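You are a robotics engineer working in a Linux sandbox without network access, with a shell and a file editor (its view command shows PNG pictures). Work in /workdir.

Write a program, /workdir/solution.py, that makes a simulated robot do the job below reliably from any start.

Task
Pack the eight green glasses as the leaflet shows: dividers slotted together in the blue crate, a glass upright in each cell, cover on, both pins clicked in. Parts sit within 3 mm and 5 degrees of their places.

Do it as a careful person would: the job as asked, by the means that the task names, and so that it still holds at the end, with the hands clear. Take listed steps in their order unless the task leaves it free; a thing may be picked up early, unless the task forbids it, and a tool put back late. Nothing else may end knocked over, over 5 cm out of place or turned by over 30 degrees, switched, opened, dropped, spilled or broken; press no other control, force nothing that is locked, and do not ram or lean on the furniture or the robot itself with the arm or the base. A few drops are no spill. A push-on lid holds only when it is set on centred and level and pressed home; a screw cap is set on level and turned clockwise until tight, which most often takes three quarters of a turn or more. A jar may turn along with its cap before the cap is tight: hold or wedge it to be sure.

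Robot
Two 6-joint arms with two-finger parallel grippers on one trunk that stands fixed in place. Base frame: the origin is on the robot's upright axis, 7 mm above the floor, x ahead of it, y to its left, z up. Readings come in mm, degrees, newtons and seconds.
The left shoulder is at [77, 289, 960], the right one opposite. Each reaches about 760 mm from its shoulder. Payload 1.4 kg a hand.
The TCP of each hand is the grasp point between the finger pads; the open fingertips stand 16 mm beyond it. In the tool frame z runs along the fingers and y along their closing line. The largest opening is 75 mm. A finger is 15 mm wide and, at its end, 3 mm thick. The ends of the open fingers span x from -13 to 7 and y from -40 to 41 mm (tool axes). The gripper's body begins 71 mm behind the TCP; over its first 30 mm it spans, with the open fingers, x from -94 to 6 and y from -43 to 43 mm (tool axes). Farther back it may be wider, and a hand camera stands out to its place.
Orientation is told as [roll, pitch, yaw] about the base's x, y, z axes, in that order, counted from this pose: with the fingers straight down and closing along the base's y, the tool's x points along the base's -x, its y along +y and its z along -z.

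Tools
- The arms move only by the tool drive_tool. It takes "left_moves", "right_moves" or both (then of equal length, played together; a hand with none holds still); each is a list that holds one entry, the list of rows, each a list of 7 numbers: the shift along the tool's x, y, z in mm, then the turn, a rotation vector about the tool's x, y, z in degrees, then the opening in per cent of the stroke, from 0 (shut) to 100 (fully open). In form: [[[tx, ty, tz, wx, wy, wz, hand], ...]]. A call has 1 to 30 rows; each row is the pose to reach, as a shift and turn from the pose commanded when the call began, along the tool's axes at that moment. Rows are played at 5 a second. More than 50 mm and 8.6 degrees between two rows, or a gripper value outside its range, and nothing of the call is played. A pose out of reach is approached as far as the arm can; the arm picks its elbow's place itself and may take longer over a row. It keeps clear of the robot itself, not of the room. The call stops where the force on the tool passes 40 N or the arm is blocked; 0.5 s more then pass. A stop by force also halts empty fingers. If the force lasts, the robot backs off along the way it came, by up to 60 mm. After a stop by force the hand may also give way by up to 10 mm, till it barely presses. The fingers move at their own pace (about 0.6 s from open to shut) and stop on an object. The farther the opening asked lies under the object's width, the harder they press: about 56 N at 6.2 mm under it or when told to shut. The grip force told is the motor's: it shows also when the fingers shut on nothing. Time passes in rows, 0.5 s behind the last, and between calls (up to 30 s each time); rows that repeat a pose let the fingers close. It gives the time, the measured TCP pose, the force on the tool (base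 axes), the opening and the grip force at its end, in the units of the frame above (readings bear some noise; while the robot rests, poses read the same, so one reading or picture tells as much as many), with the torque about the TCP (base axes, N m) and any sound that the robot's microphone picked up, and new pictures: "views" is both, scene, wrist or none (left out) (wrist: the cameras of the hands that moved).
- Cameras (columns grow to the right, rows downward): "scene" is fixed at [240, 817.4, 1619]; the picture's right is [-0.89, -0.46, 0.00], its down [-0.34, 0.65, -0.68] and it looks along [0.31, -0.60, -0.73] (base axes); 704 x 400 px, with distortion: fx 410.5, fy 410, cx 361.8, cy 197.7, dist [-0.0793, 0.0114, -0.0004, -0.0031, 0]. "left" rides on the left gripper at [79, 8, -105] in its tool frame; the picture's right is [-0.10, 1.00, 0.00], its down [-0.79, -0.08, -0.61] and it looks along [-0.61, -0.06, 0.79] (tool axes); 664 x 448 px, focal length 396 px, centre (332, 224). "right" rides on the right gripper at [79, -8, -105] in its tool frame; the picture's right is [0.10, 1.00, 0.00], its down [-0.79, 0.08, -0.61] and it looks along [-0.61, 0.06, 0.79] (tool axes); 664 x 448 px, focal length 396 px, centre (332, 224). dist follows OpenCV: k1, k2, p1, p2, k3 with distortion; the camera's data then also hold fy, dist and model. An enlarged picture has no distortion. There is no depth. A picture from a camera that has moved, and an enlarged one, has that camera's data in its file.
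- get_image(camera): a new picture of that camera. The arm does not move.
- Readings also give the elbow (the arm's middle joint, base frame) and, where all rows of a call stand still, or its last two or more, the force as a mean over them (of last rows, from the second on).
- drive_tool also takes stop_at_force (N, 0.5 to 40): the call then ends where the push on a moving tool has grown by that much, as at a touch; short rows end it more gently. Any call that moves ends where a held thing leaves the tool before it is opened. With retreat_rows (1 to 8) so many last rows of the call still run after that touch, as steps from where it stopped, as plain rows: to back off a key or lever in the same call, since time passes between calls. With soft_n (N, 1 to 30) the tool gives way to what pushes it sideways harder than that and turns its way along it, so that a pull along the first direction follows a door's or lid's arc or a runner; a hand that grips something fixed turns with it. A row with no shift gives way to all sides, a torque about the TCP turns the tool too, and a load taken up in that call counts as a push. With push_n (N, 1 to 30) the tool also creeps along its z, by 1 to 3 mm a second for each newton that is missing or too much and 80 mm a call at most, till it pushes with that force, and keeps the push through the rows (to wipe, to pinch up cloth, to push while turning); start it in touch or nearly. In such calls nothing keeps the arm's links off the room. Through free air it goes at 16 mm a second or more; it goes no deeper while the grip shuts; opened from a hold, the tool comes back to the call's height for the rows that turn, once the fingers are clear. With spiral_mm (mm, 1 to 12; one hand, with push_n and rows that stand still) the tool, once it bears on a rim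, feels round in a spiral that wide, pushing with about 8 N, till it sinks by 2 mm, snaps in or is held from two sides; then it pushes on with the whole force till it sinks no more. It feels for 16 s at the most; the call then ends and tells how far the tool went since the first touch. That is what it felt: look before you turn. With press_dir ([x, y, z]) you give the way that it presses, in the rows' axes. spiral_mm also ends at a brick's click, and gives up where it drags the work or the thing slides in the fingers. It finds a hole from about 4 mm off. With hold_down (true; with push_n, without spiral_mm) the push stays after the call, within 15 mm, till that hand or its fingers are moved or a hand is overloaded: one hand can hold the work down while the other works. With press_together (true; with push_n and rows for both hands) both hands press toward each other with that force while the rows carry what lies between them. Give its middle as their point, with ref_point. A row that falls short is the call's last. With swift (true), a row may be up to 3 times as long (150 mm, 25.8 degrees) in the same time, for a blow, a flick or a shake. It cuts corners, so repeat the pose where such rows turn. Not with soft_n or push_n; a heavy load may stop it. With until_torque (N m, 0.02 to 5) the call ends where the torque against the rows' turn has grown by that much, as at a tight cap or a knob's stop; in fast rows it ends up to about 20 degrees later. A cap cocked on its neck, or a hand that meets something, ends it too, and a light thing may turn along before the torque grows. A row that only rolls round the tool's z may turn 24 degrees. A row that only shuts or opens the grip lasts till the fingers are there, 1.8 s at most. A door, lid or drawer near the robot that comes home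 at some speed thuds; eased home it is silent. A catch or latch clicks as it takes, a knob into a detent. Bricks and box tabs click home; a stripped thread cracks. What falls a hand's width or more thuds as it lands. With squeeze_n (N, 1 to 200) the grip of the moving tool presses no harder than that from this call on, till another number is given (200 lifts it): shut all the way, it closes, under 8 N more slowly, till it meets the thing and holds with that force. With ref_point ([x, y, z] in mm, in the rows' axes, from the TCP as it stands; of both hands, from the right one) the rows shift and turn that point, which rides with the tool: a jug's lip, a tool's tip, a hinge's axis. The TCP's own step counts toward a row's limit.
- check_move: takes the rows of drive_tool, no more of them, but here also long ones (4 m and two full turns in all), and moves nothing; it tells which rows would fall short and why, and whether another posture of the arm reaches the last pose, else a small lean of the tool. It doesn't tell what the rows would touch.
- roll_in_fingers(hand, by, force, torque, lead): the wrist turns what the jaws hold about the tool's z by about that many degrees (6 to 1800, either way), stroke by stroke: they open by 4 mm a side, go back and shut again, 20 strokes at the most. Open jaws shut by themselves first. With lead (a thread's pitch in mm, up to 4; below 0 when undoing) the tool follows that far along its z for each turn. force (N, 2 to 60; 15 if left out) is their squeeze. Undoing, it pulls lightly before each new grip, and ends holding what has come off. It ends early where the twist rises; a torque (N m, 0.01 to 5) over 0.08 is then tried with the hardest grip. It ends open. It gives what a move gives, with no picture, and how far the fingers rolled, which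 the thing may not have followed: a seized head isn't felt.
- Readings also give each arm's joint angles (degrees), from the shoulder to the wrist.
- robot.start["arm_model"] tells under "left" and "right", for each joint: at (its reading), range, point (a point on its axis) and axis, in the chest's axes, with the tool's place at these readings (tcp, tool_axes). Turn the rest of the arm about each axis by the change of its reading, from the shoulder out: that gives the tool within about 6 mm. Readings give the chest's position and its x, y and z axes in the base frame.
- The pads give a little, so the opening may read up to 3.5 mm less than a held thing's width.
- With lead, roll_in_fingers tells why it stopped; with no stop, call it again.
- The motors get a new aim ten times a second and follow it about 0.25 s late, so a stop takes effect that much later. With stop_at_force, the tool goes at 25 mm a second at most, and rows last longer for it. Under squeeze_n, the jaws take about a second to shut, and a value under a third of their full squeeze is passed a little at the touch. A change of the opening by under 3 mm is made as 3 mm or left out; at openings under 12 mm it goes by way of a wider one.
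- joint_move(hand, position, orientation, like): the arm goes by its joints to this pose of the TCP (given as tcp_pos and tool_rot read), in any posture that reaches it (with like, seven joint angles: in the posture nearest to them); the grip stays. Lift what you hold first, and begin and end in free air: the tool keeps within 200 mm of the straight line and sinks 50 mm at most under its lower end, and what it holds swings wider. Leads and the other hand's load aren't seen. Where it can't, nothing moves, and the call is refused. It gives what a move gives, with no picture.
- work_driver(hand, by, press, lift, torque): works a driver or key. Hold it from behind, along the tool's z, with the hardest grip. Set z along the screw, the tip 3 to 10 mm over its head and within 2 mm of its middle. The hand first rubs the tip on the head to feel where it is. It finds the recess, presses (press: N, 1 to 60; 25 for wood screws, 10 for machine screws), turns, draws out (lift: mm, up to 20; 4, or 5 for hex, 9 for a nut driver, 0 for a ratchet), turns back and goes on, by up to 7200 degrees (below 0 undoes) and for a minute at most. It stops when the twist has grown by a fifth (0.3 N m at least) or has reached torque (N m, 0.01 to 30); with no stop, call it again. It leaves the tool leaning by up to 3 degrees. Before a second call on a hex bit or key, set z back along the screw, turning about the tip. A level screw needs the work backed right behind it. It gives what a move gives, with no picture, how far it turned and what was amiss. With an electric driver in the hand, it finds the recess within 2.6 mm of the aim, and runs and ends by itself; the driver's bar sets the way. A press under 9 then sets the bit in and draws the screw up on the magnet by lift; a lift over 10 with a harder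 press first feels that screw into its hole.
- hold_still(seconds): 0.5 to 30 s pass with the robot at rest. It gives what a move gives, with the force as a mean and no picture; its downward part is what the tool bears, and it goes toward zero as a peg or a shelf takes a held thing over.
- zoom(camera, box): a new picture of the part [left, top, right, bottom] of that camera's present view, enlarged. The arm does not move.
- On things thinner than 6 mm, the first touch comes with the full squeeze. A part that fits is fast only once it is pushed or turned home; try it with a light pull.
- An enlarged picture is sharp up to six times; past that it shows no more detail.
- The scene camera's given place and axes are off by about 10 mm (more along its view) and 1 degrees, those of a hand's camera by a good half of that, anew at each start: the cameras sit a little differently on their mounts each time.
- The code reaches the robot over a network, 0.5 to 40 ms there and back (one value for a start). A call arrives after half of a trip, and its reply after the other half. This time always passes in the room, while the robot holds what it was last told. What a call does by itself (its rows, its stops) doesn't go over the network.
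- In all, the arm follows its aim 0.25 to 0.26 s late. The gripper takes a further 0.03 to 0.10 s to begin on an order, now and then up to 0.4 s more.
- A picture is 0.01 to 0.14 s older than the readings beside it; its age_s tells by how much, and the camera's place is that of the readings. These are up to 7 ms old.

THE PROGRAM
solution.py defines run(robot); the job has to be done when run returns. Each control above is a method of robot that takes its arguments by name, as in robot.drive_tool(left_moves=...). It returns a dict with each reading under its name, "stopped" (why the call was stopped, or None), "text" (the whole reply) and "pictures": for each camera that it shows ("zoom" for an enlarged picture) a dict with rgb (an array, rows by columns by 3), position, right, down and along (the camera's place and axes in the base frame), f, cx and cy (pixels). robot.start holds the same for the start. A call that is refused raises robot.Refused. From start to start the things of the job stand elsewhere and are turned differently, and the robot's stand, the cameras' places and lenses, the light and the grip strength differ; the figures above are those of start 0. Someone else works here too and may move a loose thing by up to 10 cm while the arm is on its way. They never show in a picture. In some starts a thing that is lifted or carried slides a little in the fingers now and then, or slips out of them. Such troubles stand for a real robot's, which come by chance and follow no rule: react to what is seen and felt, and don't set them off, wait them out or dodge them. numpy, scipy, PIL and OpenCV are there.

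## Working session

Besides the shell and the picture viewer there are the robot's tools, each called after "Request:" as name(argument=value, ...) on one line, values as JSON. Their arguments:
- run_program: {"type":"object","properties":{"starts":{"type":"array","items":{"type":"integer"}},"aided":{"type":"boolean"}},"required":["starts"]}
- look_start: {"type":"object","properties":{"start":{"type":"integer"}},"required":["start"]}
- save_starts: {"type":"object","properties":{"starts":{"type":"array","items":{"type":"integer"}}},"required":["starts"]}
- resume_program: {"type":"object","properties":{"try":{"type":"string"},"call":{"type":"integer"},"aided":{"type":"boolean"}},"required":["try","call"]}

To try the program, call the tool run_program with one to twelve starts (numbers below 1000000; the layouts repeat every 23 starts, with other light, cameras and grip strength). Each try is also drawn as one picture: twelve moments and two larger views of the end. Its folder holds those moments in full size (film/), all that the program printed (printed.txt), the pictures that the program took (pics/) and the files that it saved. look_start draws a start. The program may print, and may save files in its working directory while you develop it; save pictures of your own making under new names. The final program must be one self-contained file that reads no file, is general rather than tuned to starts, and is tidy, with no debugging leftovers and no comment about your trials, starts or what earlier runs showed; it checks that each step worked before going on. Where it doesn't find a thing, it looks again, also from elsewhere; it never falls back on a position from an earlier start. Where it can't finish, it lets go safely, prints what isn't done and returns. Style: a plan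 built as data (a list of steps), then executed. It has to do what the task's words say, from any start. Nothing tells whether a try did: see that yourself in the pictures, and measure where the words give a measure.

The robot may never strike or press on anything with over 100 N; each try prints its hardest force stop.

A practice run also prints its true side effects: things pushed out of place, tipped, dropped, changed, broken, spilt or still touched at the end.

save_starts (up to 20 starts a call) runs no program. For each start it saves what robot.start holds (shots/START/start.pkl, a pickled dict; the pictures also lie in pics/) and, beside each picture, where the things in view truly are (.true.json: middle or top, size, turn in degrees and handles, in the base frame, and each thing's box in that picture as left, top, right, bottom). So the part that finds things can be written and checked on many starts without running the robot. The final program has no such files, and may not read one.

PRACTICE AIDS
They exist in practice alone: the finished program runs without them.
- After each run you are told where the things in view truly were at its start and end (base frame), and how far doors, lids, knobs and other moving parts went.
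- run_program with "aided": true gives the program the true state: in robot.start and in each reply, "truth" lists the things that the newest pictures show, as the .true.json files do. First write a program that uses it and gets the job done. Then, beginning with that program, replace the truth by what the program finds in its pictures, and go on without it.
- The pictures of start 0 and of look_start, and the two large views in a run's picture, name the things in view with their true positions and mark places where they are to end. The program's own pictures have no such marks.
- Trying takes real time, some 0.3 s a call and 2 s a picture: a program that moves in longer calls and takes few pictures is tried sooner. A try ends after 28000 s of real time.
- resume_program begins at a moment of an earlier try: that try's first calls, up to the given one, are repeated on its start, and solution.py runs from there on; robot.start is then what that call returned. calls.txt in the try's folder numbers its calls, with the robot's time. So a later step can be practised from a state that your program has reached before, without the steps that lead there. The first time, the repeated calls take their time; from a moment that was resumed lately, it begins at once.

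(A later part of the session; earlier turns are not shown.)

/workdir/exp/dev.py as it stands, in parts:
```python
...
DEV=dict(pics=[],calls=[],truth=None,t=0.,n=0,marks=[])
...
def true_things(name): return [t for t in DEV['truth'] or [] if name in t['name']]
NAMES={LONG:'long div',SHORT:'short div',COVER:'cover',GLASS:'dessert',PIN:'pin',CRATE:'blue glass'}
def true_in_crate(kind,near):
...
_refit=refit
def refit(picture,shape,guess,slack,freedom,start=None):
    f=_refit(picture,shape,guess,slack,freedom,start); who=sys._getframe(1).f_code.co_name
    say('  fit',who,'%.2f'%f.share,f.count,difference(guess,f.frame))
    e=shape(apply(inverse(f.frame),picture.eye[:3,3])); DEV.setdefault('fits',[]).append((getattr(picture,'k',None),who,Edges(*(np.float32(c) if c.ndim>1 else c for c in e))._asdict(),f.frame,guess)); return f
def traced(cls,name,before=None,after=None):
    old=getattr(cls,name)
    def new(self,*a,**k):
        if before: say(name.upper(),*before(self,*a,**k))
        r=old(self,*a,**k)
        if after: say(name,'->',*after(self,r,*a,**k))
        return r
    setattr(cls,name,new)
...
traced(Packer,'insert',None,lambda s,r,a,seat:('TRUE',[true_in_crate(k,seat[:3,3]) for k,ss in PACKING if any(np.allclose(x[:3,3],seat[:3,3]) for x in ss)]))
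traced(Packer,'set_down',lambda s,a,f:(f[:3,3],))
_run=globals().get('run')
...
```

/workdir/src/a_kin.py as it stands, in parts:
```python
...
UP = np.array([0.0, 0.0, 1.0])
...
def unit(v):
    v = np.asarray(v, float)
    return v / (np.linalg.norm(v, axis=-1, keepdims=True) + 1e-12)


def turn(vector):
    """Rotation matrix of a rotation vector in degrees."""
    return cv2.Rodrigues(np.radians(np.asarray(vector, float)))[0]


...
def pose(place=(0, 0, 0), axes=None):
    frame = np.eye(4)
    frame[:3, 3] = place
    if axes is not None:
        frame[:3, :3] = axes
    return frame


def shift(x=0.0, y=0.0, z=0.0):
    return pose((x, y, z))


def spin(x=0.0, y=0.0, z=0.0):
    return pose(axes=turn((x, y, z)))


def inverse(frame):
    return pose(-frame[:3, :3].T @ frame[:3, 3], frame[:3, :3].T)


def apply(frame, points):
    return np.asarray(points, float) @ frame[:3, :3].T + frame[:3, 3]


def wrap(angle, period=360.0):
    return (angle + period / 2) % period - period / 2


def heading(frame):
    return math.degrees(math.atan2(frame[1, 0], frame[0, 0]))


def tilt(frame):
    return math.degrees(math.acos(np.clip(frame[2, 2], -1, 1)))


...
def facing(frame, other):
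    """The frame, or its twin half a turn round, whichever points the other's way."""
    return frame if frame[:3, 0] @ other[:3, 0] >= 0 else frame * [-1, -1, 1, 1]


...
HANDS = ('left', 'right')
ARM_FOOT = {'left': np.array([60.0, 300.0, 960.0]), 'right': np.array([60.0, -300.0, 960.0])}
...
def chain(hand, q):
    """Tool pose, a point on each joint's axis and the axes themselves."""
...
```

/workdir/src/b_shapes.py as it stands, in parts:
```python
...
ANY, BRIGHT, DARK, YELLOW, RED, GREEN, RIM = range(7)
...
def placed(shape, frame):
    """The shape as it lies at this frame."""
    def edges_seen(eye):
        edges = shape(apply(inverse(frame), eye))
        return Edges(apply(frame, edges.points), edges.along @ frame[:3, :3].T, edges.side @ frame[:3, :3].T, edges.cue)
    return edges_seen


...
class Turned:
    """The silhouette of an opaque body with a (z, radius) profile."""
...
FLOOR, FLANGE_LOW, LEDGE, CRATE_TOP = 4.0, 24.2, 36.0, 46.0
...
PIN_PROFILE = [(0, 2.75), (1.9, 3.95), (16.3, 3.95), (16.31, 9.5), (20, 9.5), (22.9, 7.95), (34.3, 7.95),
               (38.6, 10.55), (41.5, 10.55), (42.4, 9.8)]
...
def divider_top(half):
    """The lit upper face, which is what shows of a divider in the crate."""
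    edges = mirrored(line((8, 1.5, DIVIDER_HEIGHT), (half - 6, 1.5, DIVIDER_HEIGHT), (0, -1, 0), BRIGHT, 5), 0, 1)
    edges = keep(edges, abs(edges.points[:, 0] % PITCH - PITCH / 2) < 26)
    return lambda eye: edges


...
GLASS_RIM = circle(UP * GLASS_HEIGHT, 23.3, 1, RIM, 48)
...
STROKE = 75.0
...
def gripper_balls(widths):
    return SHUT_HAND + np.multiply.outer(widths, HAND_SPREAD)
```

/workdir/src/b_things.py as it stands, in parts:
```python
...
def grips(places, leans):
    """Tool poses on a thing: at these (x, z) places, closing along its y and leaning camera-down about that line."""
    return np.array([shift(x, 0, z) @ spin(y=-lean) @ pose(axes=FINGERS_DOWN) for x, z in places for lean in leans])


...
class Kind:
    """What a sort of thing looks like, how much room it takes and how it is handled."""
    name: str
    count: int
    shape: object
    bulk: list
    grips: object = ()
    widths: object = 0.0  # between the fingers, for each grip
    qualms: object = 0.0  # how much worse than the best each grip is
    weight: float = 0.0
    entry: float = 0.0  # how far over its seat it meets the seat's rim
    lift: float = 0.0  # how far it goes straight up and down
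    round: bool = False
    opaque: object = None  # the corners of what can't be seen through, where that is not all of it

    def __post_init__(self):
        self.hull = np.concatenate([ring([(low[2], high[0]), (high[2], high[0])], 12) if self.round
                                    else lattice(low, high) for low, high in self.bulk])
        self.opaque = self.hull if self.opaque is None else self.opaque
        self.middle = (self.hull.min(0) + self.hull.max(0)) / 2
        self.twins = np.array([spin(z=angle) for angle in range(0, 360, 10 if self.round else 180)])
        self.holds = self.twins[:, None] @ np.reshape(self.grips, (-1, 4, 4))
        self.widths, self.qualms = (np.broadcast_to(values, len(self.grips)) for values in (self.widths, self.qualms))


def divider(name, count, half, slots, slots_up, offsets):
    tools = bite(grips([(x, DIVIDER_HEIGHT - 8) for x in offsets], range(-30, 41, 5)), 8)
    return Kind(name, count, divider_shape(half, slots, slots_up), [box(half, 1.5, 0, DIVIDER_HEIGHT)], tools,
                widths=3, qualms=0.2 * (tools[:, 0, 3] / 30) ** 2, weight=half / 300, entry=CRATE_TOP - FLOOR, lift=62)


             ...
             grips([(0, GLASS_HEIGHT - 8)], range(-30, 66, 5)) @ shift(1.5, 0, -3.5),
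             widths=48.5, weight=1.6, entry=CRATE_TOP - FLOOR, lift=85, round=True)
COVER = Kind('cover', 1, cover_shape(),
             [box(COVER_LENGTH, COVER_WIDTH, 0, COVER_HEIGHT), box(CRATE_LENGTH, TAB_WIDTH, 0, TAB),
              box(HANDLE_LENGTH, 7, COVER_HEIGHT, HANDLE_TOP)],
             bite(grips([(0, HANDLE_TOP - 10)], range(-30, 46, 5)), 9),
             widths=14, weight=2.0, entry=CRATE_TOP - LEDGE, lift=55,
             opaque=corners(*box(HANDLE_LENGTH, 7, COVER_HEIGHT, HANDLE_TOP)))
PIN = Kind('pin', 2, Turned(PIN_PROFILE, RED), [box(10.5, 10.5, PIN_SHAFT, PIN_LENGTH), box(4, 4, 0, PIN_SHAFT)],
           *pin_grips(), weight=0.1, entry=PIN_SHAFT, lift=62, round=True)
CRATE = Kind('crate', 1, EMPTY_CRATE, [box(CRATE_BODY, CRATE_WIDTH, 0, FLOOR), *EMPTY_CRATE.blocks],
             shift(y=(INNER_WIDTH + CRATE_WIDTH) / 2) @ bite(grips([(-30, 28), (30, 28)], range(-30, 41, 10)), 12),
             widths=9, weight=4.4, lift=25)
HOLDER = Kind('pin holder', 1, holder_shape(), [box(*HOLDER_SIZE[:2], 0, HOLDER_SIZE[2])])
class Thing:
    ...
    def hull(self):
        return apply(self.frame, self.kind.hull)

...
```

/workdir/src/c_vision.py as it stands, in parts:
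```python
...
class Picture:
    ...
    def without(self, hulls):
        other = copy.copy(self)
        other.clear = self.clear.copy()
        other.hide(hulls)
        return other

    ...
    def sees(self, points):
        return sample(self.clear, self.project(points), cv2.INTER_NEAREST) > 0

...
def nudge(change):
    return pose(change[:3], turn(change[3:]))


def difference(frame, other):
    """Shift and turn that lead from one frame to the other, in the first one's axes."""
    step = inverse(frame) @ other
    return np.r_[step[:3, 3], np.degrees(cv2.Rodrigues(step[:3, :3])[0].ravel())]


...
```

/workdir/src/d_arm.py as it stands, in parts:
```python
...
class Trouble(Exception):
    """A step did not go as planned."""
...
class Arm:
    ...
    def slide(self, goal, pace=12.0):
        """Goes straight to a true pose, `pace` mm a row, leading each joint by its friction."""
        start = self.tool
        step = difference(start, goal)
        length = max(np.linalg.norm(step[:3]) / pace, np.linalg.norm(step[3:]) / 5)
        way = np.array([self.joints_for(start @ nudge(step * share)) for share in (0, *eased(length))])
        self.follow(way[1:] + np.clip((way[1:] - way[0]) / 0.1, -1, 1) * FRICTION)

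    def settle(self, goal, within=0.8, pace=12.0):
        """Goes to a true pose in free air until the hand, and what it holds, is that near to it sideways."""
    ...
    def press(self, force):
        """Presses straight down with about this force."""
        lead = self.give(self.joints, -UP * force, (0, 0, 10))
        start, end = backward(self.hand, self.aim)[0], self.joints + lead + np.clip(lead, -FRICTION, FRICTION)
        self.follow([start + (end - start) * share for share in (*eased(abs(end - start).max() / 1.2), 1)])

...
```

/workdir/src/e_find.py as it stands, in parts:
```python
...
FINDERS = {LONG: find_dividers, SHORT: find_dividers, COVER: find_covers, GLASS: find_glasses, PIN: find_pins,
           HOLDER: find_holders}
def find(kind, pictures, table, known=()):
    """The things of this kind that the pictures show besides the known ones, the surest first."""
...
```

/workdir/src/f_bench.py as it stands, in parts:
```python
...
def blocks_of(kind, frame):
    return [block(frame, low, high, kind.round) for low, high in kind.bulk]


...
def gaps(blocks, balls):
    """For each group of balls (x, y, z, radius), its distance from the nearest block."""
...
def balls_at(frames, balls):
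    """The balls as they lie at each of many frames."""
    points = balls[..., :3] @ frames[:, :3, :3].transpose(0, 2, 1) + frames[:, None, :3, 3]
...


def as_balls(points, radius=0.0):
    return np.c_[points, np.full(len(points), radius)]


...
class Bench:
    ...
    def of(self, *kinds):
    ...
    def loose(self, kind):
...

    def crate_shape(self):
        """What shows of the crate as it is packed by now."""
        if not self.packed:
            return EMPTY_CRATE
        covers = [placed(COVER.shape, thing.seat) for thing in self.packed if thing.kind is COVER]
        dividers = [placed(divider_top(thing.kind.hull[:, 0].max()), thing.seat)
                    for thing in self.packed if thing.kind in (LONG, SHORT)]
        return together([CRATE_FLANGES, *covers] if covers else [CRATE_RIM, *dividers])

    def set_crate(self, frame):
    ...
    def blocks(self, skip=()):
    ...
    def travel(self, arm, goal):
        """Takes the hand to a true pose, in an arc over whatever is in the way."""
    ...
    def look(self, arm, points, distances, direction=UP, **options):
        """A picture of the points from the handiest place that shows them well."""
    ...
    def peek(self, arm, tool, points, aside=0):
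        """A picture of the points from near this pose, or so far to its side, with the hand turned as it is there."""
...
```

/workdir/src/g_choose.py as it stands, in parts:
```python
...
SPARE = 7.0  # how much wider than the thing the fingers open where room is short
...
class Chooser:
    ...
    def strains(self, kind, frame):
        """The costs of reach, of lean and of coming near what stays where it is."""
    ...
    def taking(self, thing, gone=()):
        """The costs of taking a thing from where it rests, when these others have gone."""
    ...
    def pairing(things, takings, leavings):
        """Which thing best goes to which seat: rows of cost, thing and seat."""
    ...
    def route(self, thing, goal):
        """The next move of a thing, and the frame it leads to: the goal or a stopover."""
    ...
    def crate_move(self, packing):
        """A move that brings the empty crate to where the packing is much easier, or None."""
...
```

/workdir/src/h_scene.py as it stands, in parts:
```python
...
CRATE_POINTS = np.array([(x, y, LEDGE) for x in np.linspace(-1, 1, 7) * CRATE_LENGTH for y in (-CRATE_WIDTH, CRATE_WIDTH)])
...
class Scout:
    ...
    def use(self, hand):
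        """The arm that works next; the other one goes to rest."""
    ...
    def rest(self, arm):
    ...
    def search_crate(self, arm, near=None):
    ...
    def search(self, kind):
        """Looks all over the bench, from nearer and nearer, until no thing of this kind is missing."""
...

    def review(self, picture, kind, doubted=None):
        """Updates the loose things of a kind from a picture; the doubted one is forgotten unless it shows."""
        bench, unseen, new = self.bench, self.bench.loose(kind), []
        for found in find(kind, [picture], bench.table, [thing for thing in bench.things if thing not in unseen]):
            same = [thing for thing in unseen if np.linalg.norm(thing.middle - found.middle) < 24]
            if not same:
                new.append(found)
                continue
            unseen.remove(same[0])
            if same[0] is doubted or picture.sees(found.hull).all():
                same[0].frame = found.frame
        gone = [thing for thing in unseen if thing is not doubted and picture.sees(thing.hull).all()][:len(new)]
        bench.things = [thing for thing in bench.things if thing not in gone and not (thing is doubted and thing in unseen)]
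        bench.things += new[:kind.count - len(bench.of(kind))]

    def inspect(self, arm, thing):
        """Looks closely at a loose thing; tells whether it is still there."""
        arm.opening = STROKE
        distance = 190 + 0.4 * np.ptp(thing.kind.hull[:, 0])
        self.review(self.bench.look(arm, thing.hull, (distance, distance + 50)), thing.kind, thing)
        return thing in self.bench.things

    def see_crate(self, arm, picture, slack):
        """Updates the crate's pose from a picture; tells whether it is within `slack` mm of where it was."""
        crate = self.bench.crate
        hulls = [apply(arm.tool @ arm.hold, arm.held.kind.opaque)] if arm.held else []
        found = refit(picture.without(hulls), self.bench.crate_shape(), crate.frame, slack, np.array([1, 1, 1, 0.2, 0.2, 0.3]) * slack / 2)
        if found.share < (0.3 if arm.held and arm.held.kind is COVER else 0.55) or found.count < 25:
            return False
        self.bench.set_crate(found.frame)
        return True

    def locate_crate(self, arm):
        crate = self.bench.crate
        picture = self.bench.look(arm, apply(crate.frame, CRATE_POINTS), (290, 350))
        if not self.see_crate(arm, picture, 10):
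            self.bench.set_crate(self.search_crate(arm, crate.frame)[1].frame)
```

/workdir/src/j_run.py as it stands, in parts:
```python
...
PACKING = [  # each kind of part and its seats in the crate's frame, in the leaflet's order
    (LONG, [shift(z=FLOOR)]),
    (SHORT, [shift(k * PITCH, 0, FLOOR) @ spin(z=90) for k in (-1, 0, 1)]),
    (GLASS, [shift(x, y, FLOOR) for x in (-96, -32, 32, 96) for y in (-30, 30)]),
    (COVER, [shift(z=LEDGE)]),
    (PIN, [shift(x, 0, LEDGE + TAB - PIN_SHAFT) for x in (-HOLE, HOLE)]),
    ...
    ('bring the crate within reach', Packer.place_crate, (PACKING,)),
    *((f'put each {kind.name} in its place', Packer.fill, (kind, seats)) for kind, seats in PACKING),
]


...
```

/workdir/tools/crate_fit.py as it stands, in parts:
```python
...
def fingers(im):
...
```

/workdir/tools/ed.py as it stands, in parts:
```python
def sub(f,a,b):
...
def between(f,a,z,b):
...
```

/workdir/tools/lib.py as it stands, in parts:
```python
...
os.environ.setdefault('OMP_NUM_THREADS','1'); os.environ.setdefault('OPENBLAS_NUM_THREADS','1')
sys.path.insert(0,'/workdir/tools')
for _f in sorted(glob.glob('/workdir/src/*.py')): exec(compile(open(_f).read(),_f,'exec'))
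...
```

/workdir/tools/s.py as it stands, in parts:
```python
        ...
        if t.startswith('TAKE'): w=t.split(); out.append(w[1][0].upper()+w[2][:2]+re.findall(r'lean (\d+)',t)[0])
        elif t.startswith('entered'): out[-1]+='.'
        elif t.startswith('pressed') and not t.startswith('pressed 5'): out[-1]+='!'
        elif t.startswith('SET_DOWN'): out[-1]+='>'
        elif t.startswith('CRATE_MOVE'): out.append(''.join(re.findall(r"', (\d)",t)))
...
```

```bash
cd /workdir && cat > src/i_hands.py <<'EOF'

# ---------------------------------------------------------------- handling

# Where a thing is offered to its seat, one after the other: along the fingers' plane, across it, and turned.
OFFERS = [(0, 0, 0), (0, 0, 0), (2.5, 0, 0), (-2.5, 0, 0), (0, 2, 0), (0, -2, 0), (0, 0, 0.8), (0, 0, -0.8),
          (5, 0, 0), (-5, 0, 0), (3, 2, 0), (-3, -2, 0), (3, -2, 0), (-3, 2, 0), (8, 0, 0), (-8, 0, 0)]
SLIDES = [shift(x, 0, z) @ spin(y=pitch) for x, z, pitch in
          [(4, 0, 0), (-4, 0, 0), (8, 0, 0), (-8, 0, 0), (0, 4, 0), (0, 8, 0), (0, -4, 0), (0, 0, 5), (0, 0, -5),
           (0, 0, 10), (0, 0, -10), (0, 4, 5), (0, 4, -5)]]


def raised(tool, height):
    return shift(z=height) @ tool


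def backed_off(tool, distance):
    """The pose from which open fingers go straight down over what they are to grip."""
    return pose(distance * unit(UP - tool[2, 1] * tool[:3, 1])) @ tool


class Packer(Scout):
    """Takes things, carries them and puts them into their seats."""

    def __init__(self, robot):
        super().__init__(robot)
        self.chooser = Chooser(self.bench, list(self.arms.values()))

    def see_thing(self, arm, picture, thing, slack, least=0.55):
        """Updates a thing's pose from a picture; tells whether it is within `slack` mm of where it was."""
        kind = thing.kind
        if kind is CRATE:
            return self.see_crate(arm, picture, slack, least)
        centre = pose(kind.middle)
        turns = [1.2, 1.2, 0.01] if kind.round else [0.2, 0.1, 0.4]
        found = refit(picture, placed(kind.shape, inverse(centre)), thing.frame @ centre, slack,
                      np.array([1, 1, 1, *turns]) * slack / 2, [shift(x) for x in (-9, -5, 5, 9) if slack > 4])
        if found.share < least or found.count < 30 * least:
            return False
        thing.frame = found.frame @ inverse(centre)
        return True

    def see_held(self, arm, picture):
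        """Measures how the thing sits in the fingers."""
        kind = arm.held.kind
        if kind is CRATE:
            return
        found = refit(picture, placed(kind.shape, arm.hold), arm.tool, 2.5, (1.5, 0.6, 1.5, 1.8, 2, 1.8), SLIDES)
        if found.share > 0.45 and found.count > 11:
            arm.hold = inverse(arm.tool) @ found.frame @ arm.hold
        elif arm.width < 0.4 * kind.widths.min():
            raise Trouble(f'the {kind.name} has slipped out of the hand')

    def opening(self, tool, thing, width):
        """An opening that leaves the fingers as much room outside as inside."""
        gap = gaps(self.bench.blocks([thing]), balls_at(tool[None], gripper_balls(width + SPARE)))[0]
        return width + np.clip(SPARE / 2 + gap, 5, 14)

    def take(self, arm, thing, move):
        kind = thing.kind
        hold, grip, width = kind.holds[move.twin, move.grip], kind.grips[move.grip], kind.widths[move.grip]
        opening, arm.opening = self.opening(thing.frame @ hold, thing, width), STROKE
        picture = self.bench.peek(arm, backed_off(thing.frame @ hold, 55), thing.hull, kind.aside)
        if not self.see_thing(arm, picture, thing, 6):
            raise Trouble(f'the {kind.name} is not where it was')
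        arm.opening = opening
        self.bench.travel(arm, backed_off(thing.frame @ hold, 40))
        arm.settle(backed_off(thing.frame @ hold, 27), (opening - width) / 6)
        arm.slide(thing.frame @ hold, 9)
        if np.linalg.norm(difference(arm.tool, thing.frame @ hold)[:3]) > 7:
            raise Trouble(f'the hand does not get down to the {kind.name}')
        if not self.see_thing(arm, arm.picture(), thing, 2.5, 0.3):
            raise Trouble(f'the {kind.name} is not between the fingers')
        arm.settle(thing.frame @ hold, 1.2)
        before = arm.tool
        for squeeze in (6, 200) if kind.round else (200,):
            arm.grip(0, squeeze_n=squeeze)
            if abs(arm.width - width + 1) > 1.2 + width / 14:
                raise Trouble(f'the fingers missed the {kind.name}')
        slip = difference(inverse(grip), inverse(before) @ thing.frame @ kind.twins[move.twin])
        arm.held, arm.hold = thing, inverse(grip) @ nudge(slip * [1, 0, 1, 0, 1, 0])
        thing.frame = before @ arm.hold
        arm.slide(raised(arm.tool, kind.lift), 16)
        self.see_held(arm, arm.picture())

    def let_go(self, arm):
        thing = arm.held
        thing.frame, arm.held = arm.tool @ arm.hold, None
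        arm.slide(arm.tool)
        arm.grip(self.opening(arm.tool, thing, arm.width + 1.5))
        arm.slide(backed_off(arm.tool, 50), 16)

    def set_down(self, arm, frame):
        kind = arm.held.kind
        self.bench.travel(arm, raised(frame @ inverse(arm.hold), kind.lift))
        self.see_held(arm, arm.picture())
        arm.slide(raised(frame @ inverse(arm.hold), 10), 16)
        arm.slide(raised(frame @ inverse(arm.hold), -6), 5)
        self.let_go(arm)

    def over(self, arm, seat, height, offer=(0, 0, 0)):
        """The tool's pose when what it holds is so high over that seat."""
        frame = self.bench.crate.frame @ shift(z=height) @ seat
        return frame @ shift(*offer[:2]) @ spin(z=offer[2]) @ inverse(arm.hold)

    def height(self, arm, seat):
        """How high the held thing is over its seat."""
        return (inverse(self.bench.crate.frame @ seat) @ arm.tool @ arm.hold)[2, 3]

    def approach(self, arm, seat):
        """Takes the held thing high over its seat, making sure of the crate on the way."""
        kind, crate = arm.held.kind, self.bench.crate
        for _ in range(2):
            picture = self.bench.peek(arm, self.over(arm, seat, kind.lift), apply(crate.frame, CRATE_POINTS))
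            self.see_held(arm, picture)
            if self.see_crate(arm, picture, *((0.8, 0.25) if kind is COVER else (7, 0.55))):
                break
            self.locate_crate(self.use(HANDS[arm.hand == 'left']) if kind is COVER else arm)
            self.use(arm.hand)
        self.bench.travel(arm, self.over(arm, seat, kind.lift))
        arm.settle(self.over(arm, seat, kind.lift - 10), 2.5)

    def offer(self, arm, seat, offer):
        """Lowers the held thing gently into the mouth of its seat; tells whether it went in."""
        kind = arm.held.kind
        arm.slide(self.over(arm, seat, kind.entry + 6))
        picture = arm.picture()
        self.see_held(arm, picture)
        if kind is not COVER:
            self.see_crate(arm, picture, 2)
        arm.settle(self.over(arm, seat, kind.entry + 4, offer))
        arm.slide(self.over(arm, seat, max(kind.entry - 14, -3), offer), 6)
        return self.height(arm, seat) < kind.entry - 6

    def push_home(self, arm, seat):
        """Pushes the held thing down, harder and harder; tells whether it is home."""
        kind = arm.held.kind
        arm.slide(raised(arm.tool, -3 - self.height(arm, seat)), 10)
        for force in kind.pushes:
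            arm.press(force)
            if 'click' in arm.heard if kind is PIN else self.height(arm, seat) < 1.5:
                return True
        picture = arm.picture()
        self.see_held(arm, picture)
        return self.height(arm, seat) < (1 if kind is PIN else 5)

    def insert(self, arm, seat):
        thing, arm.heard = arm.held, ''
        for count, offer in enumerate(OFFERS):
            if count % 4 == 0:
                self.approach(arm, seat)
            if self.offer(arm, seat, offer) and self.push_home(arm, seat):
                break
            arm.slide(raised(arm.tool, thing.kind.entry + 8 - self.height(arm, seat)))
        else:
            raise Trouble(f'the {thing.kind.name} does not go into its seat')
        self.let_go(arm)
        thing.seat = seat
        self.bench.set_crate(self.bench.crate.frame)
        arm.grip(STROKE)
        self.confirm(arm, arm.picture(), [thing])

    def carry(self, kind, seats):
        """Brings one loose thing of this kind into one of these seats, or nearer to it."""
        bench, chooser = self.bench, self.chooser
        self.search(kind)
        things = bench.loose(kind)
        if not things:
            raise Trouble(f'no {kind.name} is to be seen')
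        takings = [chooser.strains(kind, thing.frame) for thing in things]
        leavings = [chooser.strains(kind, bench.crate.frame @ seat) for seat in seats]
        _, which, where = min((cost + chooser.taking(things[which]).min(), which, where)
                              for cost, which, where in sorted(chooser.pairing(things, takings, leavings))[:4])
        thing, goal = things[which], bench.crate.frame @ seats[where]
        if not self.inspect(self.use(HANDS[chooser.move(3 * takings[which], leavings[where]).arm]), thing):
            return
        move, frame = chooser.route(thing, goal)
        arm = self.use(HANDS[move.arm])
        if kind is COVER:  # it will veil the crate, so that is measured beforehand
            tool = raised(goal @ kind.holds[move.goal_twin, move.grip], kind.lift)
            if not self.see_crate(arm, bench.peek(arm, tool, apply(bench.crate.frame, CRATE_POINTS)), 7):
                return self.locate_crate(arm)
        self.take(arm, thing, move)
        if frame is goal:
            self.insert(arm, seats[where] @ kind.twins[move.goal_twin])
        else:
            self.set_down(arm, frame @ kind.twins[move.goal_twin])

    def fill(self, kind, seats):
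        for _ in range(2 * len(seats) + 8):
            vacant = self.bench.vacant(kind, seats)
            if not vacant:
                return
            try:
                self.carry(kind, vacant)
            except Trouble as trouble:
                print(trouble)
                if self.busy.held:
                    self.busy.picture()
                    raise
                self.busy.grip(max(self.busy.width + 6, 12))
                self.busy.slide(raised(self.busy.tool, 40))
        raise Trouble('too many tries')

    def place_crate(self, packing):
        for _ in range(3):
            better = self.chooser.crate_move(packing)
            if not better:
                return
            move, frame = better
            arm = self.use(HANDS[move.arm])
            self.take(arm, self.bench.crate, move)
            self.set_down(arm, frame @ CRATE.twins[move.goal_twin])
            self.locate_crate(arm)

    def check_all(self):
        arm = self.busy
        self.confirm(arm, self.locate_crate(arm), self.bench.of(COVER, PIN))
        self.rest(arm)
EOF
cat > /tmp/edit2.py <<'EOF'
import sys; sys.path.insert(0,'/workdir/tools')
from ed import *
between('h_scene.py',"    def review(",None,'''    def review(self, picture, kind, doubted=None):
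        """Updates the loose things of a kind from a picture; the doubted one is forgotten unless it shows."""
        bench, unseen, new = self.bench, self.bench.loose(kind), []
        for found in find(kind, [picture], bench.table, [thing for thing in bench.things if thing not in unseen]):
            same = [thing for thing in unseen if np.linalg.norm(thing.middle - found.middle) < 18]
            if not same:
                new.append(found)
                continue
            unseen.remove(same[0])
            if same[0] is doubted or picture.sees(found.hull).mean() > 0.9:
                same[0].frame = found.frame
        if doubted in unseen:
            unseen.remove(doubted)
            bench.things.remove(doubted)
        for found in new:
            moved = [thing for thing in unseen if np.linalg.norm(thing.middle - found.middle) < 130]
            if moved and len(bench.of(kind)) == kind.count and picture.sees(found.hull).mean() > 0.7:
                gone = max(moved, key=lambda thing: picture.sees(thing.hull).mean())
                unseen.remove(gone)
                bench.things.remove(gone)
            if len(bench.of(kind)) < kind.count:
                bench.things.append(found)

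    def inspect(self, arm, thing):
        """Looks closely at a loose thing and at what lies around it; tells whether it is still there."""
        kind, arm.opening = thing.kind, STROKE
        distance = 190 + 0.4 * np.ptp(kind.hull[:, 0])
        side = thing.frame[:3, 1] * np.sign(thing.frame[:3, 1] @ (ARM_FOOT[arm.hand] - thing.middle))
        picture = self.bench.look(arm, thing.hull, (distance, distance + 50), UP + side * kind.aside / 130)
        for other in FINDERS:
            if any(gaps(blocks_of(other, near.frame), as_balls(thing.hull)[None])[0] < 110
                   for near in self.bench.loose(other)) or (other, kind) == (HOLDER, PIN):
                self.review(picture, other, thing)
        return thing in self.bench.things

    def see_crate(self, arm, picture, slack, least=0.55):
        """Updates the crate's pose from a picture; tells whether it is within `slack` mm of where it was."""
        hulls = [apply(arm.tool @ arm.hold, arm.held.kind.opaque)] if arm.held else []
        jumps = [shift(x, y) for x in (-8, 0, 8) for y in (-8, 0, 8) if slack > 4 and (x or y)]
        found = refit(picture.without(hulls), self.bench.crate_shape(), self.bench.crate.frame, slack,
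                      np.array([1, 1, 1, 0.2, 0.2, 0.3]) * slack / 2, jumps)
        if found.share < least or found.count < 45 * least:
            return False
        self.bench.set_crate(found.frame)
        return True

    def locate_crate(self, arm):
        """Finds the crate anew, wherever it may be; gives the picture that shows it."""
        crate = self.bench.crate
        picture = self.bench.look(arm, apply(crate.frame, CRATE_POINTS), (290, 350))
        if not self.see_crate(arm, picture, 10, 0.7):
            picture, found = self.search_crate(arm, crate.frame)
            self.bench.set_crate(found.frame)
        return picture

    @staticmethod
    def in_seat(picture, thing):
        found = refit(picture, thing.kind.seated, thing.frame, 5, (2.5, 2.5, 1, 0.7, 0.7, 0.7))
        return found.share > 0.5 and found.count > 9 and np.linalg.norm(difference(thing.frame, found.frame)[:3]) < 7

    def confirm(self, arm, picture, things):
        """Makes sure that these things are in their seats; one that several looks don't show there is forgotten."""
        for thing in things:
            others = (self.bench.look(arm, thing.hull, (220, 270), UP + side) for side in ([0, 0.3, 0], [0, -0.3, 0]))
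            if not any(self.in_seat(view, thing) for view in itertools.chain([picture], others)):
                self.bench.things.remove(thing)
                raise Trouble(f'the {thing.kind.name} does not show in its seat')
''')
sub('f_bench.py',"    def crate_shape(self):",'''    def vacant(self, kind, seats):
        taken = [thing.seat[:3, 3] for thing in self.packed if thing.kind is kind]
        return [seat for seat in seats if not any(np.allclose(place, seat[:3, 3]) for place in taken)]

    def crate_shape(self):''')
sub('b_things.py',"""    round: bool = False
""","""    pushes: tuple = (5, 12)  # the forces that are tried to bring it home
    aside: float = 0.0  # how far from its plane a camera has to be to see it well
    round: bool = False
    seated: object = None  # what shows of it in its seat, where that is not all of it
""")
sub('b_things.py',"""        self.middle = (self""","""        self.seated = self.seated or self.shape
        self.middle = (self""")
sub('b_things.py',"entry=CRATE_TOP - FLOOR, lift=62)","entry=CRATE_TOP - FLOOR, lift=62,\n                aside=64, seated=divider_top(half))")
sub('b_things.py',"lift=85, round=True)","lift=85, round=True, seated=lambda eye: GLASS_RIM)")
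sub('b_things.py',"lift=62, round=True)","lift=62, pushes=(6, 12, 18, 24, 30), round=True,\n           seated=Turned(PIN_PROFILE[3:], RED))")
sub('j_run.py',"in PACKING),\n","in PACKING),\n    ('check the packed crate', Packer.check_all, ()),\n")
d='/workdir/exp/dev.py'
sub(d,"CRATE:'blue glass'}","CRATE:'blue glass',HOLDER:'holder'}")
sub(d,"""def refit(picture,shape,guess,slack,freedom,start=None):
    f=_refit(picture,shape,guess,slack,freedom,start)""","""def refit(picture,shape,guess,slack,freedom,jumps=()):
    f=_refit(picture,shape,guess,slack,freedom,jumps)""")
sub(d,"traced(Packer,'set_down'","""traced(Packer,'offer',None,lambda s,r,a,seat,o:(r,o,'%.1f'%s.height(a,seat)))
traced(Packer,'push_home',None,lambda s,r,a,seat:(r,'%.1f'%s.height(a,seat)))
traced(Arm,'press',None,lambda s,r,f:(f,s.tool[:3,3],DEV['calls'][-1][2].get(s.hand+'_ft_force')))
traced(Scout,'locate_crate',lambda s,a:(a.hand,),lambda s,r,a:(s.bench.crate.frame[:3,3],heading(s.bench.crate.frame)))
def held_error(s,r,a,p):
    F=inverse(s.bench.crate.frame)@a.tool@a.hold; c=true_things('blue glass'); T=true_things(NAMES[a.held.kind]); m=apply(F,a.held.kind.middle)
    if not c or not T: return ('width',a.width)
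    C=facing(pose((*c[0]['centre'][:2],c[0]['foot_top_z'][0]),turn((0,0,c[0]['yaw']))),s.bench.crate.frame)
    t=min(T,key=lambda t:np.linalg.norm(apply(inverse(C),t['centre'])-m))
    return 'width',a.width,'true-est',apply(inverse(C),t['centre'])-m,'yaw %.1f tilt %s/%.1f'%(wrap(t['yaw']-c[0]['yaw']-heading(F),90),t['tilt'],tilt(F))
traced(Packer,'see_held',None,held_error)
traced(Packer,'set_down'""")
s='/workdir/tools/s.py'
sub(s,"t.startswith('entered')","t.startswith('offer')")
sub(s,"t.startswith('pressed') and not t.startswith('pressed 5')","t.startswith('press') and not t.startswith(('press -> 5','press -> 6'))")
sub(s,"        elif t.startswith('SET_DOWN')","        elif t.startswith('LOCATE'): out.append('loc')\n        elif t.startswith('SET_DOWN')")
EOF
python3 /tmp/edit2.py && ./build.sh exp/dev.py
```

```text
2014 solution.py
```

Request:
run_program(starts=[0,2,3,4,5,10,12,14], aided=true)

```text
start 0: the program ran to its end; ended at 169 s after 92 calls; force stops 0; side effects: glass crate is still touched; picture: runs/019_start0/film.png
truly, at the start (base frame, mm): blue glass crate middle [490.0, 68.0, 756.0], turned -131.0 degrees; long divider middle [476.0, 429.0, 761.0], turned 8.0 degrees; short divider middle [544.0, 481.0, 761.0], turned 8.0 degrees; short divider middle [396.0, 460.0, 761.0], turned 8.0 degrees; short divider middle [464.0, 512.0, 761.0], turned 8.0 degrees; green dessert glass middle [651.0, -152.0, 774.0], turned 30.0 degrees; green dessert glass middle [649.0, -260.0, 774.0], turned -79.0 degrees; green dessert glass middle [643.0, -326.0, 774.0], turned 13.0 degrees; green dessert glass middle [571.0, -164.0, 774.0], turned -126.0 degrees; green dessert glass middle [571.0, -296.0, 774.0], turned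 -165.0 degrees; green dessert glass middle [441.0, -192.0, 774.0], turned 98.0 degrees; green dessert glass middle [431.0, -327.0, 774.0], turned 120.0 degrees; green dessert glass middle [492.0, -291.0, 774.0], turned -79.0 degrees; clear crate cover middle [489.0, 334.0, 773.0], turned 8.0 degrees; red locking pin middle [497.0, -341.0, 751.0], turned 116.0 degrees; red locking pin middle [568.0, -346.0, 751.0], turned 95.0 degrees
truly, at the end (base frame, mm): blue glass crate middle [491.0, 70.0, 757.0], turned -130.0 degrees; long divider middle [476.0, 429.0, 761.0], turned 8.0 degrees; short divider middle [544.0, 481.0, 761.0], turned 8.0 degrees; short divider middle [396.0, 460.0, 761.0], turned 8.0 degrees; short divider middle [464.0, 512.0, 761.0], turned 8.0 degrees; green dessert glass middle [651.0, -152.0, 774.0], turned 30.0 degrees; green dessert glass middle [649.0, -260.0, 774.0], turned -79.0 degrees; green dessert glass middle [643.0, -326.0, 774.0], turned 13.0 degrees; green dessert glass middle [571.0, -164.0, 774.0], turned -126.0 degrees; green dessert glass middle [571.0, -296.0, 774.0], turned -165.0 degrees; green dessert glass middle [441.0, -192.0, 774.0], turned 98.0 degrees; green dessert glass middle [431.0, -327.0, 774.0], turned 120.0 degrees; green dessert glass middle [492.0, -291.0, 774.0], turned -79.0 degrees; clear crate cover middle [489.0, 334.0, 773.0], turned 8.0 degrees; divider board middle [480.0, 399.0, 743.0], turned -82.0 degrees; teal t-shirt middle [784.0, 87.0, 776.0], its own corners (two of the hem, then the upper outer ends) [[693.0, 65.0, 737.0], [792.0, 108.0, 734.0], [724.0, -52.0, 745.0], [707.0, 136.0, 734.0]], the middle of its top edge [899.0, 72.0, 737.0], 12% lying open
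<run_path>.Trouble: the fingers missed the crate

start 2: the program ran to its end; ended at 187 s after 95 calls; force stops 0; side effects: none; picture: runs/019_start2/film.png
truly, at the start (base frame, mm): blue glass crate middle [444.0, 17.0, 768.0], turned 1.0 degrees; long divider middle [444.0, 423.0, 773.0], turned 7.0 degrees; short divider middle [514.0, 473.0, 773.0], turned 7.0 degrees; short divider middle [365.0, 456.0, 773.0], turned 7.0 degrees; short divider middle [435.0, 507.0, 773.0], turned 7.0 degrees; green dessert glass middle [516.0, -111.0, 778.0], turned -133.0 degrees; green dessert glass middle [584.0, -268.0, 786.0], turned -84.0 degrees; green dessert glass middle [629.0, -361.0, 786.0], turned 2.0 degrees; green dessert glass middle [501.0, -216.0, 786.0], turned -134.0 degrees; green dessert glass middle [517.0, -316.0, 786.0], turned 140.0 degrees; green dessert glass middle [343.0, -309.0, 783.0], turned -1.0 degrees; green dessert glass middle [386.0, -186.0, 786.0], turned 122.0 degrees; green dessert glass middle [425.0, -285.0, 786.0], turned -84.0 degrees; clear crate cover middle [455.0, 328.0, 786.0], turned 7.0 degrees; red locking pin middle [521.0, -380.0, 763.0], turned 12.0 degrees; red locking pin middle [441.0, -391.0, 763.0], turned -132.0 degrees
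truly, at the end (base frame, mm): blue glass crate middle [443.0, 98.0, 768.0], turned 2.0 degrees; long divider middle [444.0, 423.0, 773.0], turned 7.0 degrees; short divider middle [514.0, 473.0, 773.0], turned 7.0 degrees; short divider middle [365.0, 456.0, 773.0], turned 7.0 degrees; short divider middle [435.0, 507.0, 773.0], turned 7.0 degrees; green dessert glass middle [516.0, -111.0, 778.0], turned -133.0 degrees; green dessert glass middle [584.0, -268.0, 786.0], turned -84.0 degrees; green dessert glass middle [629.0, -361.0, 786.0], turned 2.0 degrees; green dessert glass middle [501.0, -216.0, 786.0], turned -134.0 degrees; green dessert glass middle [517.0, -316.0, 786.0], turned 140.0 degrees; green dessert glass middle [343.0, -309.0, 783.0], turned -1.0 degrees; green dessert glass middle [386.0, -186.0, 786.0], turned 122.0 degrees; green dessert glass middle [425.0, -285.0, 786.0], turned -84.0 degrees; clear crate cover middle [455.0, 328.0, 786.0], turned 7.0 degrees; red locking pin middle [521.0, -380.0, 763.0], turned 12.0 degrees; red locking pin middle [441.0, -391.0, 763.0], turned -132.0 degrees
<run_path>.Trouble: the crate is not between the fingers

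start 3: the program ran to its end; ended at 385 s after 300 calls; force stops 0; side effects: divider long is still touched; picture: runs/019_start3/film.png
truly, at the start (base frame, mm): blue glass crate middle [387.0, 21.0, 766.0], turned 82.0 degrees; long divider middle [383.0, 391.0, 771.0], turned 7.0 degrees; short divider middle [453.0, 442.0, 771.0], turned 7.0 degrees; short divider middle [304.0, 425.0, 771.0], turned 7.0 degrees; short divider middle [374.0, 475.0, 771.0], turned 7.0 degrees; green dessert glass middle [551.0, -202.0, 784.0], turned -85.0 degrees; green dessert glass middle [576.0, -270.0, 784.0], turned 175.0 degrees; green dessert glass middle [619.0, -353.0, 780.0], turned -62.0 degrees; green dessert glass middle [471.0, -209.0, 784.0], turned -85.0 degrees; green dessert glass middle [477.0, -288.0, 784.0], turned -85.0 degrees; green dessert glass middle [484.0, -368.0, 784.0], turned -85.0 degrees; green dessert glass middle [391.0, -215.0, 784.0], turned -85.0 degrees; green dessert glass middle [358.0, -302.0, 784.0], turned -29.0 degrees; clear crate cover middle [394.0, 296.0, 783.0], turned 7.0 degrees; red locking pin middle [550.0, -349.0, 760.0], turned 12.0 degrees; red locking pin middle [348.0, -406.0, 760.0], turned -136.0 degrees
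truly, at the end (base frame, mm): blue glass crate middle [386.0, 21.0, 766.0], turned 82.0 degrees; long divider middle [388.0, 35.0, 814.0], turned -99.0 degrees; short divider middle [453.0, 442.0, 771.0], turned 7.0 degrees; short divider middle [304.0, 425.0, 771.0], turned 7.0 degrees; short divider middle [374.0, 475.0, 771.0], turned 7.0 degrees; green dessert glass middle [551.0, -202.0, 784.0], turned -85.0 degrees; green dessert glass middle [576.0, -270.0, 784.0], turned 175.0 degrees; green dessert glass middle [619.0, -353.0, 780.0], turned -62.0 degrees; green dessert glass middle [471.0, -209.0, 784.0], turned -85.0 degrees; green dessert glass middle [477.0, -288.0, 784.0], turned -85.0 degrees; green dessert glass middle [391.0, -215.0, 784.0], turned -85.0 degrees; green dessert glass middle [358.0, -302.0, 784.0], turned -29.0 degrees; clear crate cover middle [394.0, 296.0, 783.0], turned 7.0 degrees; glass board middle [462.0, -290.0, 755.0], turned -85.0 degrees; teal t-shirt middle [709.0, 43.0, 786.0], its own corners (two of the hem, then the upper outer ends) [[616.0, 25.0, 746.0], [718.0, 63.0, 744.0], [643.0, -94.0, 754.0], [634.0, 95.0, 744.0]], the middle of its top edge [823.0, 22.0, 747.0], 12% lying open; divider board middle [387.0, 362.0, 753.0], turned -83.0 degrees
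<run_path>.Trouble: the long divider does not go into its seat

start 4: the program ran to its end; ended at 1029 s after 843 calls; force stops 0; side effects: dessert glass is still touched; picture: runs/019_start4/film.png
truly, at the start (base frame, mm): blue glass crate middle [397.0, 205.0, 762.0], turned 55.0 degrees; long divider middle [308.0, 545.0, 767.0], turned 14.0 degrees; short divider middle [370.0, 605.0, 767.0], turned 14.0 degrees; short divider middle [225.0, 568.0, 767.0], turned 14.0 degrees; short divider middle [287.0, 627.0, 767.0], turned 14.0 degrees; green dessert glass middle [562.0, -17.0, 780.0], turned -76.0 degrees; green dessert glass middle [582.0, -95.0, 780.0], turned -76.0 degrees; green dessert glass middle [632.0, -188.0, 780.0], turned 104.0 degrees; green dessert glass middle [482.0, 15.0, 777.0], turned -3.0 degrees; green dessert glass middle [504.0, -115.0, 780.0], turned -76.0 degrees; green dessert glass middle [524.0, -192.0, 780.0], turned -76.0 degrees; green dessert glass middle [327.0, -90.0, 776.0], turned -179.0 degrees; green dessert glass middle [385.0, -152.0, 780.0], turned -79.0 degrees; clear crate cover middle [332.0, 452.0, 779.0], turned 14.0 degrees; red locking pin middle [466.0, -207.0, 769.0], turned -76.0 degrees; red locking pin middle [405.0, -69.0, 756.0], turned 91.0 degrees
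truly, at the end (base frame, mm): blue glass crate middle [398.0, 205.0, 762.0], turned 55.0 degrees; long divider middle [398.0, 205.0, 763.0], turned 55.0 degrees; short divider middle [398.0, 205.0, 763.0], turned -35.0 degrees; short divider middle [434.0, 258.0, 763.0], turned -35.0 degrees; short divider middle [361.0, 152.0, 763.0], turned -35.0 degrees; green dessert glass middle [300.0, 174.0, 856.0], turned -70.0 degrees; green dessert glass middle [364.0, 199.0, 776.0], turned -111.0 degrees; green dessert glass middle [632.0, -188.0, 780.0], turned 104.0 degrees; green dessert glass middle [430.0, 301.0, 776.0], turned 64.0 degrees; green dessert glass middle [371.0, 113.0, 776.0], turned -90.0 degrees; green dessert glass middle [321.0, 146.0, 776.0], turned 18.0 degrees; green dessert glass middle [392.0, 248.0, 776.0], turned -35.0 degrees; green dessert glass middle [447.0, 214.0, 776.0], turned -23.0 degrees; clear crate cover middle [332.0, 452.0, 779.0], turned 14.0 degrees; red locking pin middle [466.0, -207.0, 769.0], turned -76.0 degrees; red locking pin middle [405.0, -69.0, 756.0], turned 91.0 degrees
<run_path>.Trouble: the glass does not go into its seat

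start 5: the program ran to its end; ended at 181 s after 94 calls; force stops 0; side effects: glass crate is still touched; picture: runs/019_start5/film.png
truly, at the start (base frame, mm): blue glass crate middle [432.0, -42.0, 757.0], turned -179.0 degrees; long divider middle [445.0, 365.0, 762.0], turned -4.0 degrees; short divider middle [523.0, 402.0, 762.0], turned -4.0 degrees; short divider middle [373.0, 411.0, 762.0], turned -4.0 degrees; short divider middle [450.0, 448.0, 762.0], turned -4.0 degrees; green dessert glass middle [511.0, -257.0, 775.0], turned -92.0 degrees; green dessert glass middle [523.0, -323.0, 775.0], turned -93.0 degrees; green dessert glass middle [530.0, -423.0, 775.0], turned -69.0 degrees; green dessert glass middle [521.0, -182.0, 767.0], turned -33.0 degrees; green dessert glass middle [380.0, -335.0, 775.0], turned -144.0 degrees; green dessert glass middle [426.0, -414.0, 775.0], turned -92.0 degrees; green dessert glass middle [329.0, -223.0, 775.0], turned 68.0 degrees; green dessert glass middle [264.0, -332.0, 772.0], turned 174.0 degrees; clear crate cover middle [439.0, 269.0, 774.0], turned -4.0 degrees; red locking pin middle [366.0, -412.0, 764.0], turned -92.0 degrees; red locking pin middle [306.0, -410.0, 764.0], turned -92.0 degrees
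truly, at the end (base frame, mm): blue glass crate middle [433.0, -41.0, 758.0], turned -177.0 degrees; long divider middle [445.0, 365.0, 762.0], turned -4.0 degrees; short divider middle [523.0, 402.0, 762.0], turned -4.0 degrees; green dessert glass middle [511.0, -257.0, 775.0], turned -92.0 degrees; green dessert glass middle [523.0, -323.0, 775.0], turned -93.0 degrees; green dessert glass middle [530.0, -423.0, 775.0], turned -69.0 degrees; green dessert glass middle [521.0, -182.0, 767.0], turned -33.0 degrees; green dessert glass middle [380.0, -335.0, 775.0], turned -144.0 degrees; green dessert glass middle [426.0, -414.0, 775.0], turned -92.0 degrees; green dessert glass middle [329.0, -223.0, 775.0], turned 68.0 degrees; green dessert glass middle [264.0, -332.0, 772.0], turned 174.0 degrees; clear crate cover middle [439.0, 269.0, 774.0], turned -4.0 degrees; red locking pin middle [366.0, -412.0, 764.0], turned -92.0 degrees; red locking pin middle [306.0, -410.0, 764.0], turned -92.0 degrees; teal t-shirt middle [710.0, -30.0, 777.0], its own corners (two of the hem, then the upper outer ends) [[615.0, -33.0, 738.0], [721.0, -12.0, 735.0], [622.0, -154.0, 746.0], [645.0, 34.0, 735.0]], the middle of its top edge [818.0, -69.0, 738.0], 12% lying open; divider board middle [443.0, 335.0, 744.0], turned -94.0 degrees
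<run_path>.Trouble: the fingers missed the crate

start 10: the program ran to its end; ended at 899 s after 680 calls; force stops 0; side effects: crate pin is still touched; picture: runs/019_start10/film.png
truly, at the start (base frame, mm): blue glass crate middle [426.0, 0.0, 760.0], turned 93.0 degrees; long divider middle [392.0, 373.0, 765.0], turned 5.0 degrees; short divider middle [463.0, 422.0, 765.0], turned 5.0 degrees; short divider middle [313.0, 408.0, 765.0], turned 5.0 degrees; short divider middle [384.0, 457.0, 765.0], turned 5.0 degrees; green dessert glass middle [598.0, -220.0, 778.0], turned -45.0 degrees; green dessert glass middle [584.0, -299.0, 778.0], turned -82.0 degrees; green dessert glass middle [603.0, -384.0, 778.0], turned 93.0 degrees; green dessert glass middle [494.0, -230.0, 778.0], turned -82.0 degrees; green dessert glass middle [504.0, -309.0, 778.0], turned -82.0 degrees; green dessert glass middle [527.0, -410.0, 778.0], turned 51.0 degrees; green dessert glass middle [425.0, -287.0, 778.0], turned 10.0 degrees; green dessert glass middle [341.0, -315.0, 776.0], turned -136.0 degrees; clear crate cover middle [401.0, 277.0, 778.0], turned 5.0 degrees; red locking pin middle [456.0, -397.0, 767.0], turned -82.0 degrees; red locking pin middle [432.0, -344.0, 755.0], turned -63.0 degrees
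truly, at the end (base frame, mm): blue glass crate middle [426.0, 1.0, 760.0], turned 93.0 degrees; long divider middle [426.0, 0.0, 761.0], turned -87.0 degrees; short divider middle [429.0, -64.0, 761.0], turned 3.0 degrees; short divider middle [422.0, 65.0, 761.0], turned 2.0 degrees; short divider middle [426.0, 1.0, 761.0], turned 3.0 degrees; green dessert glass middle [454.0, 102.0, 774.0], turned -15.0 degrees; green dessert glass middle [393.0, 100.0, 774.0], turned -38.0 degrees; green dessert glass middle [455.0, 36.0, 774.0], turned 145.0 degrees; green dessert glass middle [457.0, -31.0, 774.0], turned -55.0 degrees; green dessert glass middle [396.0, 33.0, 774.0], turned -40.0 degrees; green dessert glass middle [465.0, -92.0, 774.0], turned 107.0 degrees; green dessert glass middle [398.0, -32.0, 774.0], turned 53.0 degrees; green dessert glass middle [399.0, -96.0, 774.0], turned 178.0 degrees; clear crate cover middle [425.0, 1.0, 806.0], turned -87.0 degrees; red locking pin middle [419.0, 147.0, 817.0], turned -154.0 degrees; red locking pin middle [432.0, -344.0, 755.0], turned -63.0 degrees
<run_path>.Trouble: the pin does not go into its seat

start 12: the program ran to its end; ended at 884 s after 611 calls; force stops 0; side effects: none; picture: runs/019_start12/film.png
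truly, at the start (base frame, mm): blue glass crate middle [491.0, 45.0, 765.0], turned -96.0 degrees; long divider middle [516.0, 406.0, 770.0], turned -5.0 degrees; short divider middle [595.0, 441.0, 770.0], turned -5.0 degrees; short divider middle [445.0, 455.0, 770.0], turned -5.0 degrees; short divider middle [524.0, 490.0, 770.0], turned -5.0 degrees; green dessert glass middle [529.0, -191.0, 783.0], turned -40.0 degrees; green dessert glass middle [501.0, -287.0, 783.0], turned -97.0 degrees; green dessert glass middle [512.0, -366.0, 783.0], turned 43.0 degrees; green dessert glass middle [431.0, -197.0, 783.0], turned -97.0 degrees; green dessert glass middle [422.0, -277.0, 783.0], turned -97.0 degrees; green dessert glass middle [412.0, -356.0, 783.0], turned -97.0 degrees; green dessert glass middle [322.0, -149.0, 783.0], turned 35.0 degrees; green dessert glass middle [323.0, -286.0, 783.0], turned -62.0 degrees; clear crate cover middle [507.0, 311.0, 783.0], turned -5.0 degrees; red locking pin middle [352.0, -349.0, 772.0], turned -97.0 degrees; red locking pin middle [264.0, -354.0, 760.0], turned -115.0 degrees
truly, at the end (base frame, mm): blue glass crate middle [491.0, 45.0, 765.0], turned -96.0 degrees; long divider middle [491.0, 46.0, 766.0], turned -96.0 degrees; short divider middle [485.0, -18.0, 766.0], turned -6.0 degrees; short divider middle [491.0, 45.0, 766.0], turned -6.0 degrees; green dessert glass middle [527.0, 78.0, 779.0], turned -27.0 degrees; green dessert glass middle [467.0, 84.0, 779.0], turned -73.0 degrees; green dessert glass middle [521.0, 12.0, 779.0], turned 81.0 degrees; green dessert glass middle [514.0, -50.0, 779.0], turned -80.0 degrees; green dessert glass middle [454.0, -46.0, 779.0], turned -66.0 degrees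; green dessert glass middle [460.0, 18.0, 779.0], turned -64.0 degrees; green dessert glass middle [473.0, 145.0, 779.0], turned 49.0 degrees; green dessert glass middle [532.0, 139.0, 779.0], turned -40.0 degrees; clear crate cover middle [491.0, 46.0, 811.0], turned -96.0 degrees; red locking pin middle [476.0, -106.0, 787.0], turned -175.0 degrees; red locking pin middle [506.0, 197.0, 790.0], turned 94.0 degrees; glass board middle [407.0, -275.0, 755.0], turned -97.0 degrees

start 14: the program ran to its end; ended at 1188 s after 813 calls; force stops 0; side effects: crate pin is still touched; picture: runs/019_start14/film.png
truly, at the start (base frame, mm): blue glass crate middle [425.0, 174.0, 765.0], turned 117.0 degrees; long divider middle [403.0, 535.0, 770.0], turned 12.0 degrees; short divider middle [468.0, 592.0, 770.0], turned 12.0 degrees; short divider middle [321.0, 561.0, 770.0], turned 12.0 degrees; short divider middle [386.0, 617.0, 770.0], turned 12.0 degrees; green dessert glass middle [614.0, -34.0, 783.0], turned -77.0 degrees; green dessert glass middle [632.0, -112.0, 783.0], turned -77.0 degrees; green dessert glass middle [650.0, -190.0, 783.0], turned -77.0 degrees; green dessert glass middle [536.0, -53.0, 783.0], turned -77.0 degrees; green dessert glass middle [554.0, -131.0, 783.0], turned -77.0 degrees; green dessert glass middle [572.0, -208.0, 783.0], turned -77.0 degrees; green dessert glass middle [458.0, -71.0, 783.0], turned -77.0 degrees; green dessert glass middle [386.0, -127.0, 781.0], turned -156.0 degrees; clear crate cover middle [423.0, 441.0, 783.0], turned 12.0 degrees; red locking pin middle [525.0, -246.0, 760.0], turned -71.0 degrees; red locking pin middle [481.0, -140.0, 760.0], turned 155.0 degrees
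truly, at the end (base frame, mm): blue glass crate middle [396.0, 206.0, 765.0], turned 110.0 degrees; green dessert glass middle [418.0, 253.0, 779.0], turned -71.0 degrees; green dessert glass middle [462.0, 124.0, 779.0], turned -38.0 degrees; green dessert glass middle [436.0, 192.0, 779.0], turned -55.0 degrees; green dessert glass middle [395.0, 307.0, 779.0], turned -52.0 degrees; clear crate cover middle [396.0, 207.0, 811.0], turned -70.0 degrees; red locking pin middle [369.0, -230.0, 1002.0], turned 174.0 degrees; glass board middle [540.0, -134.0, 755.0], turned -77.0 degrees
<run_path>.Trouble: the crate is not to be seen
```

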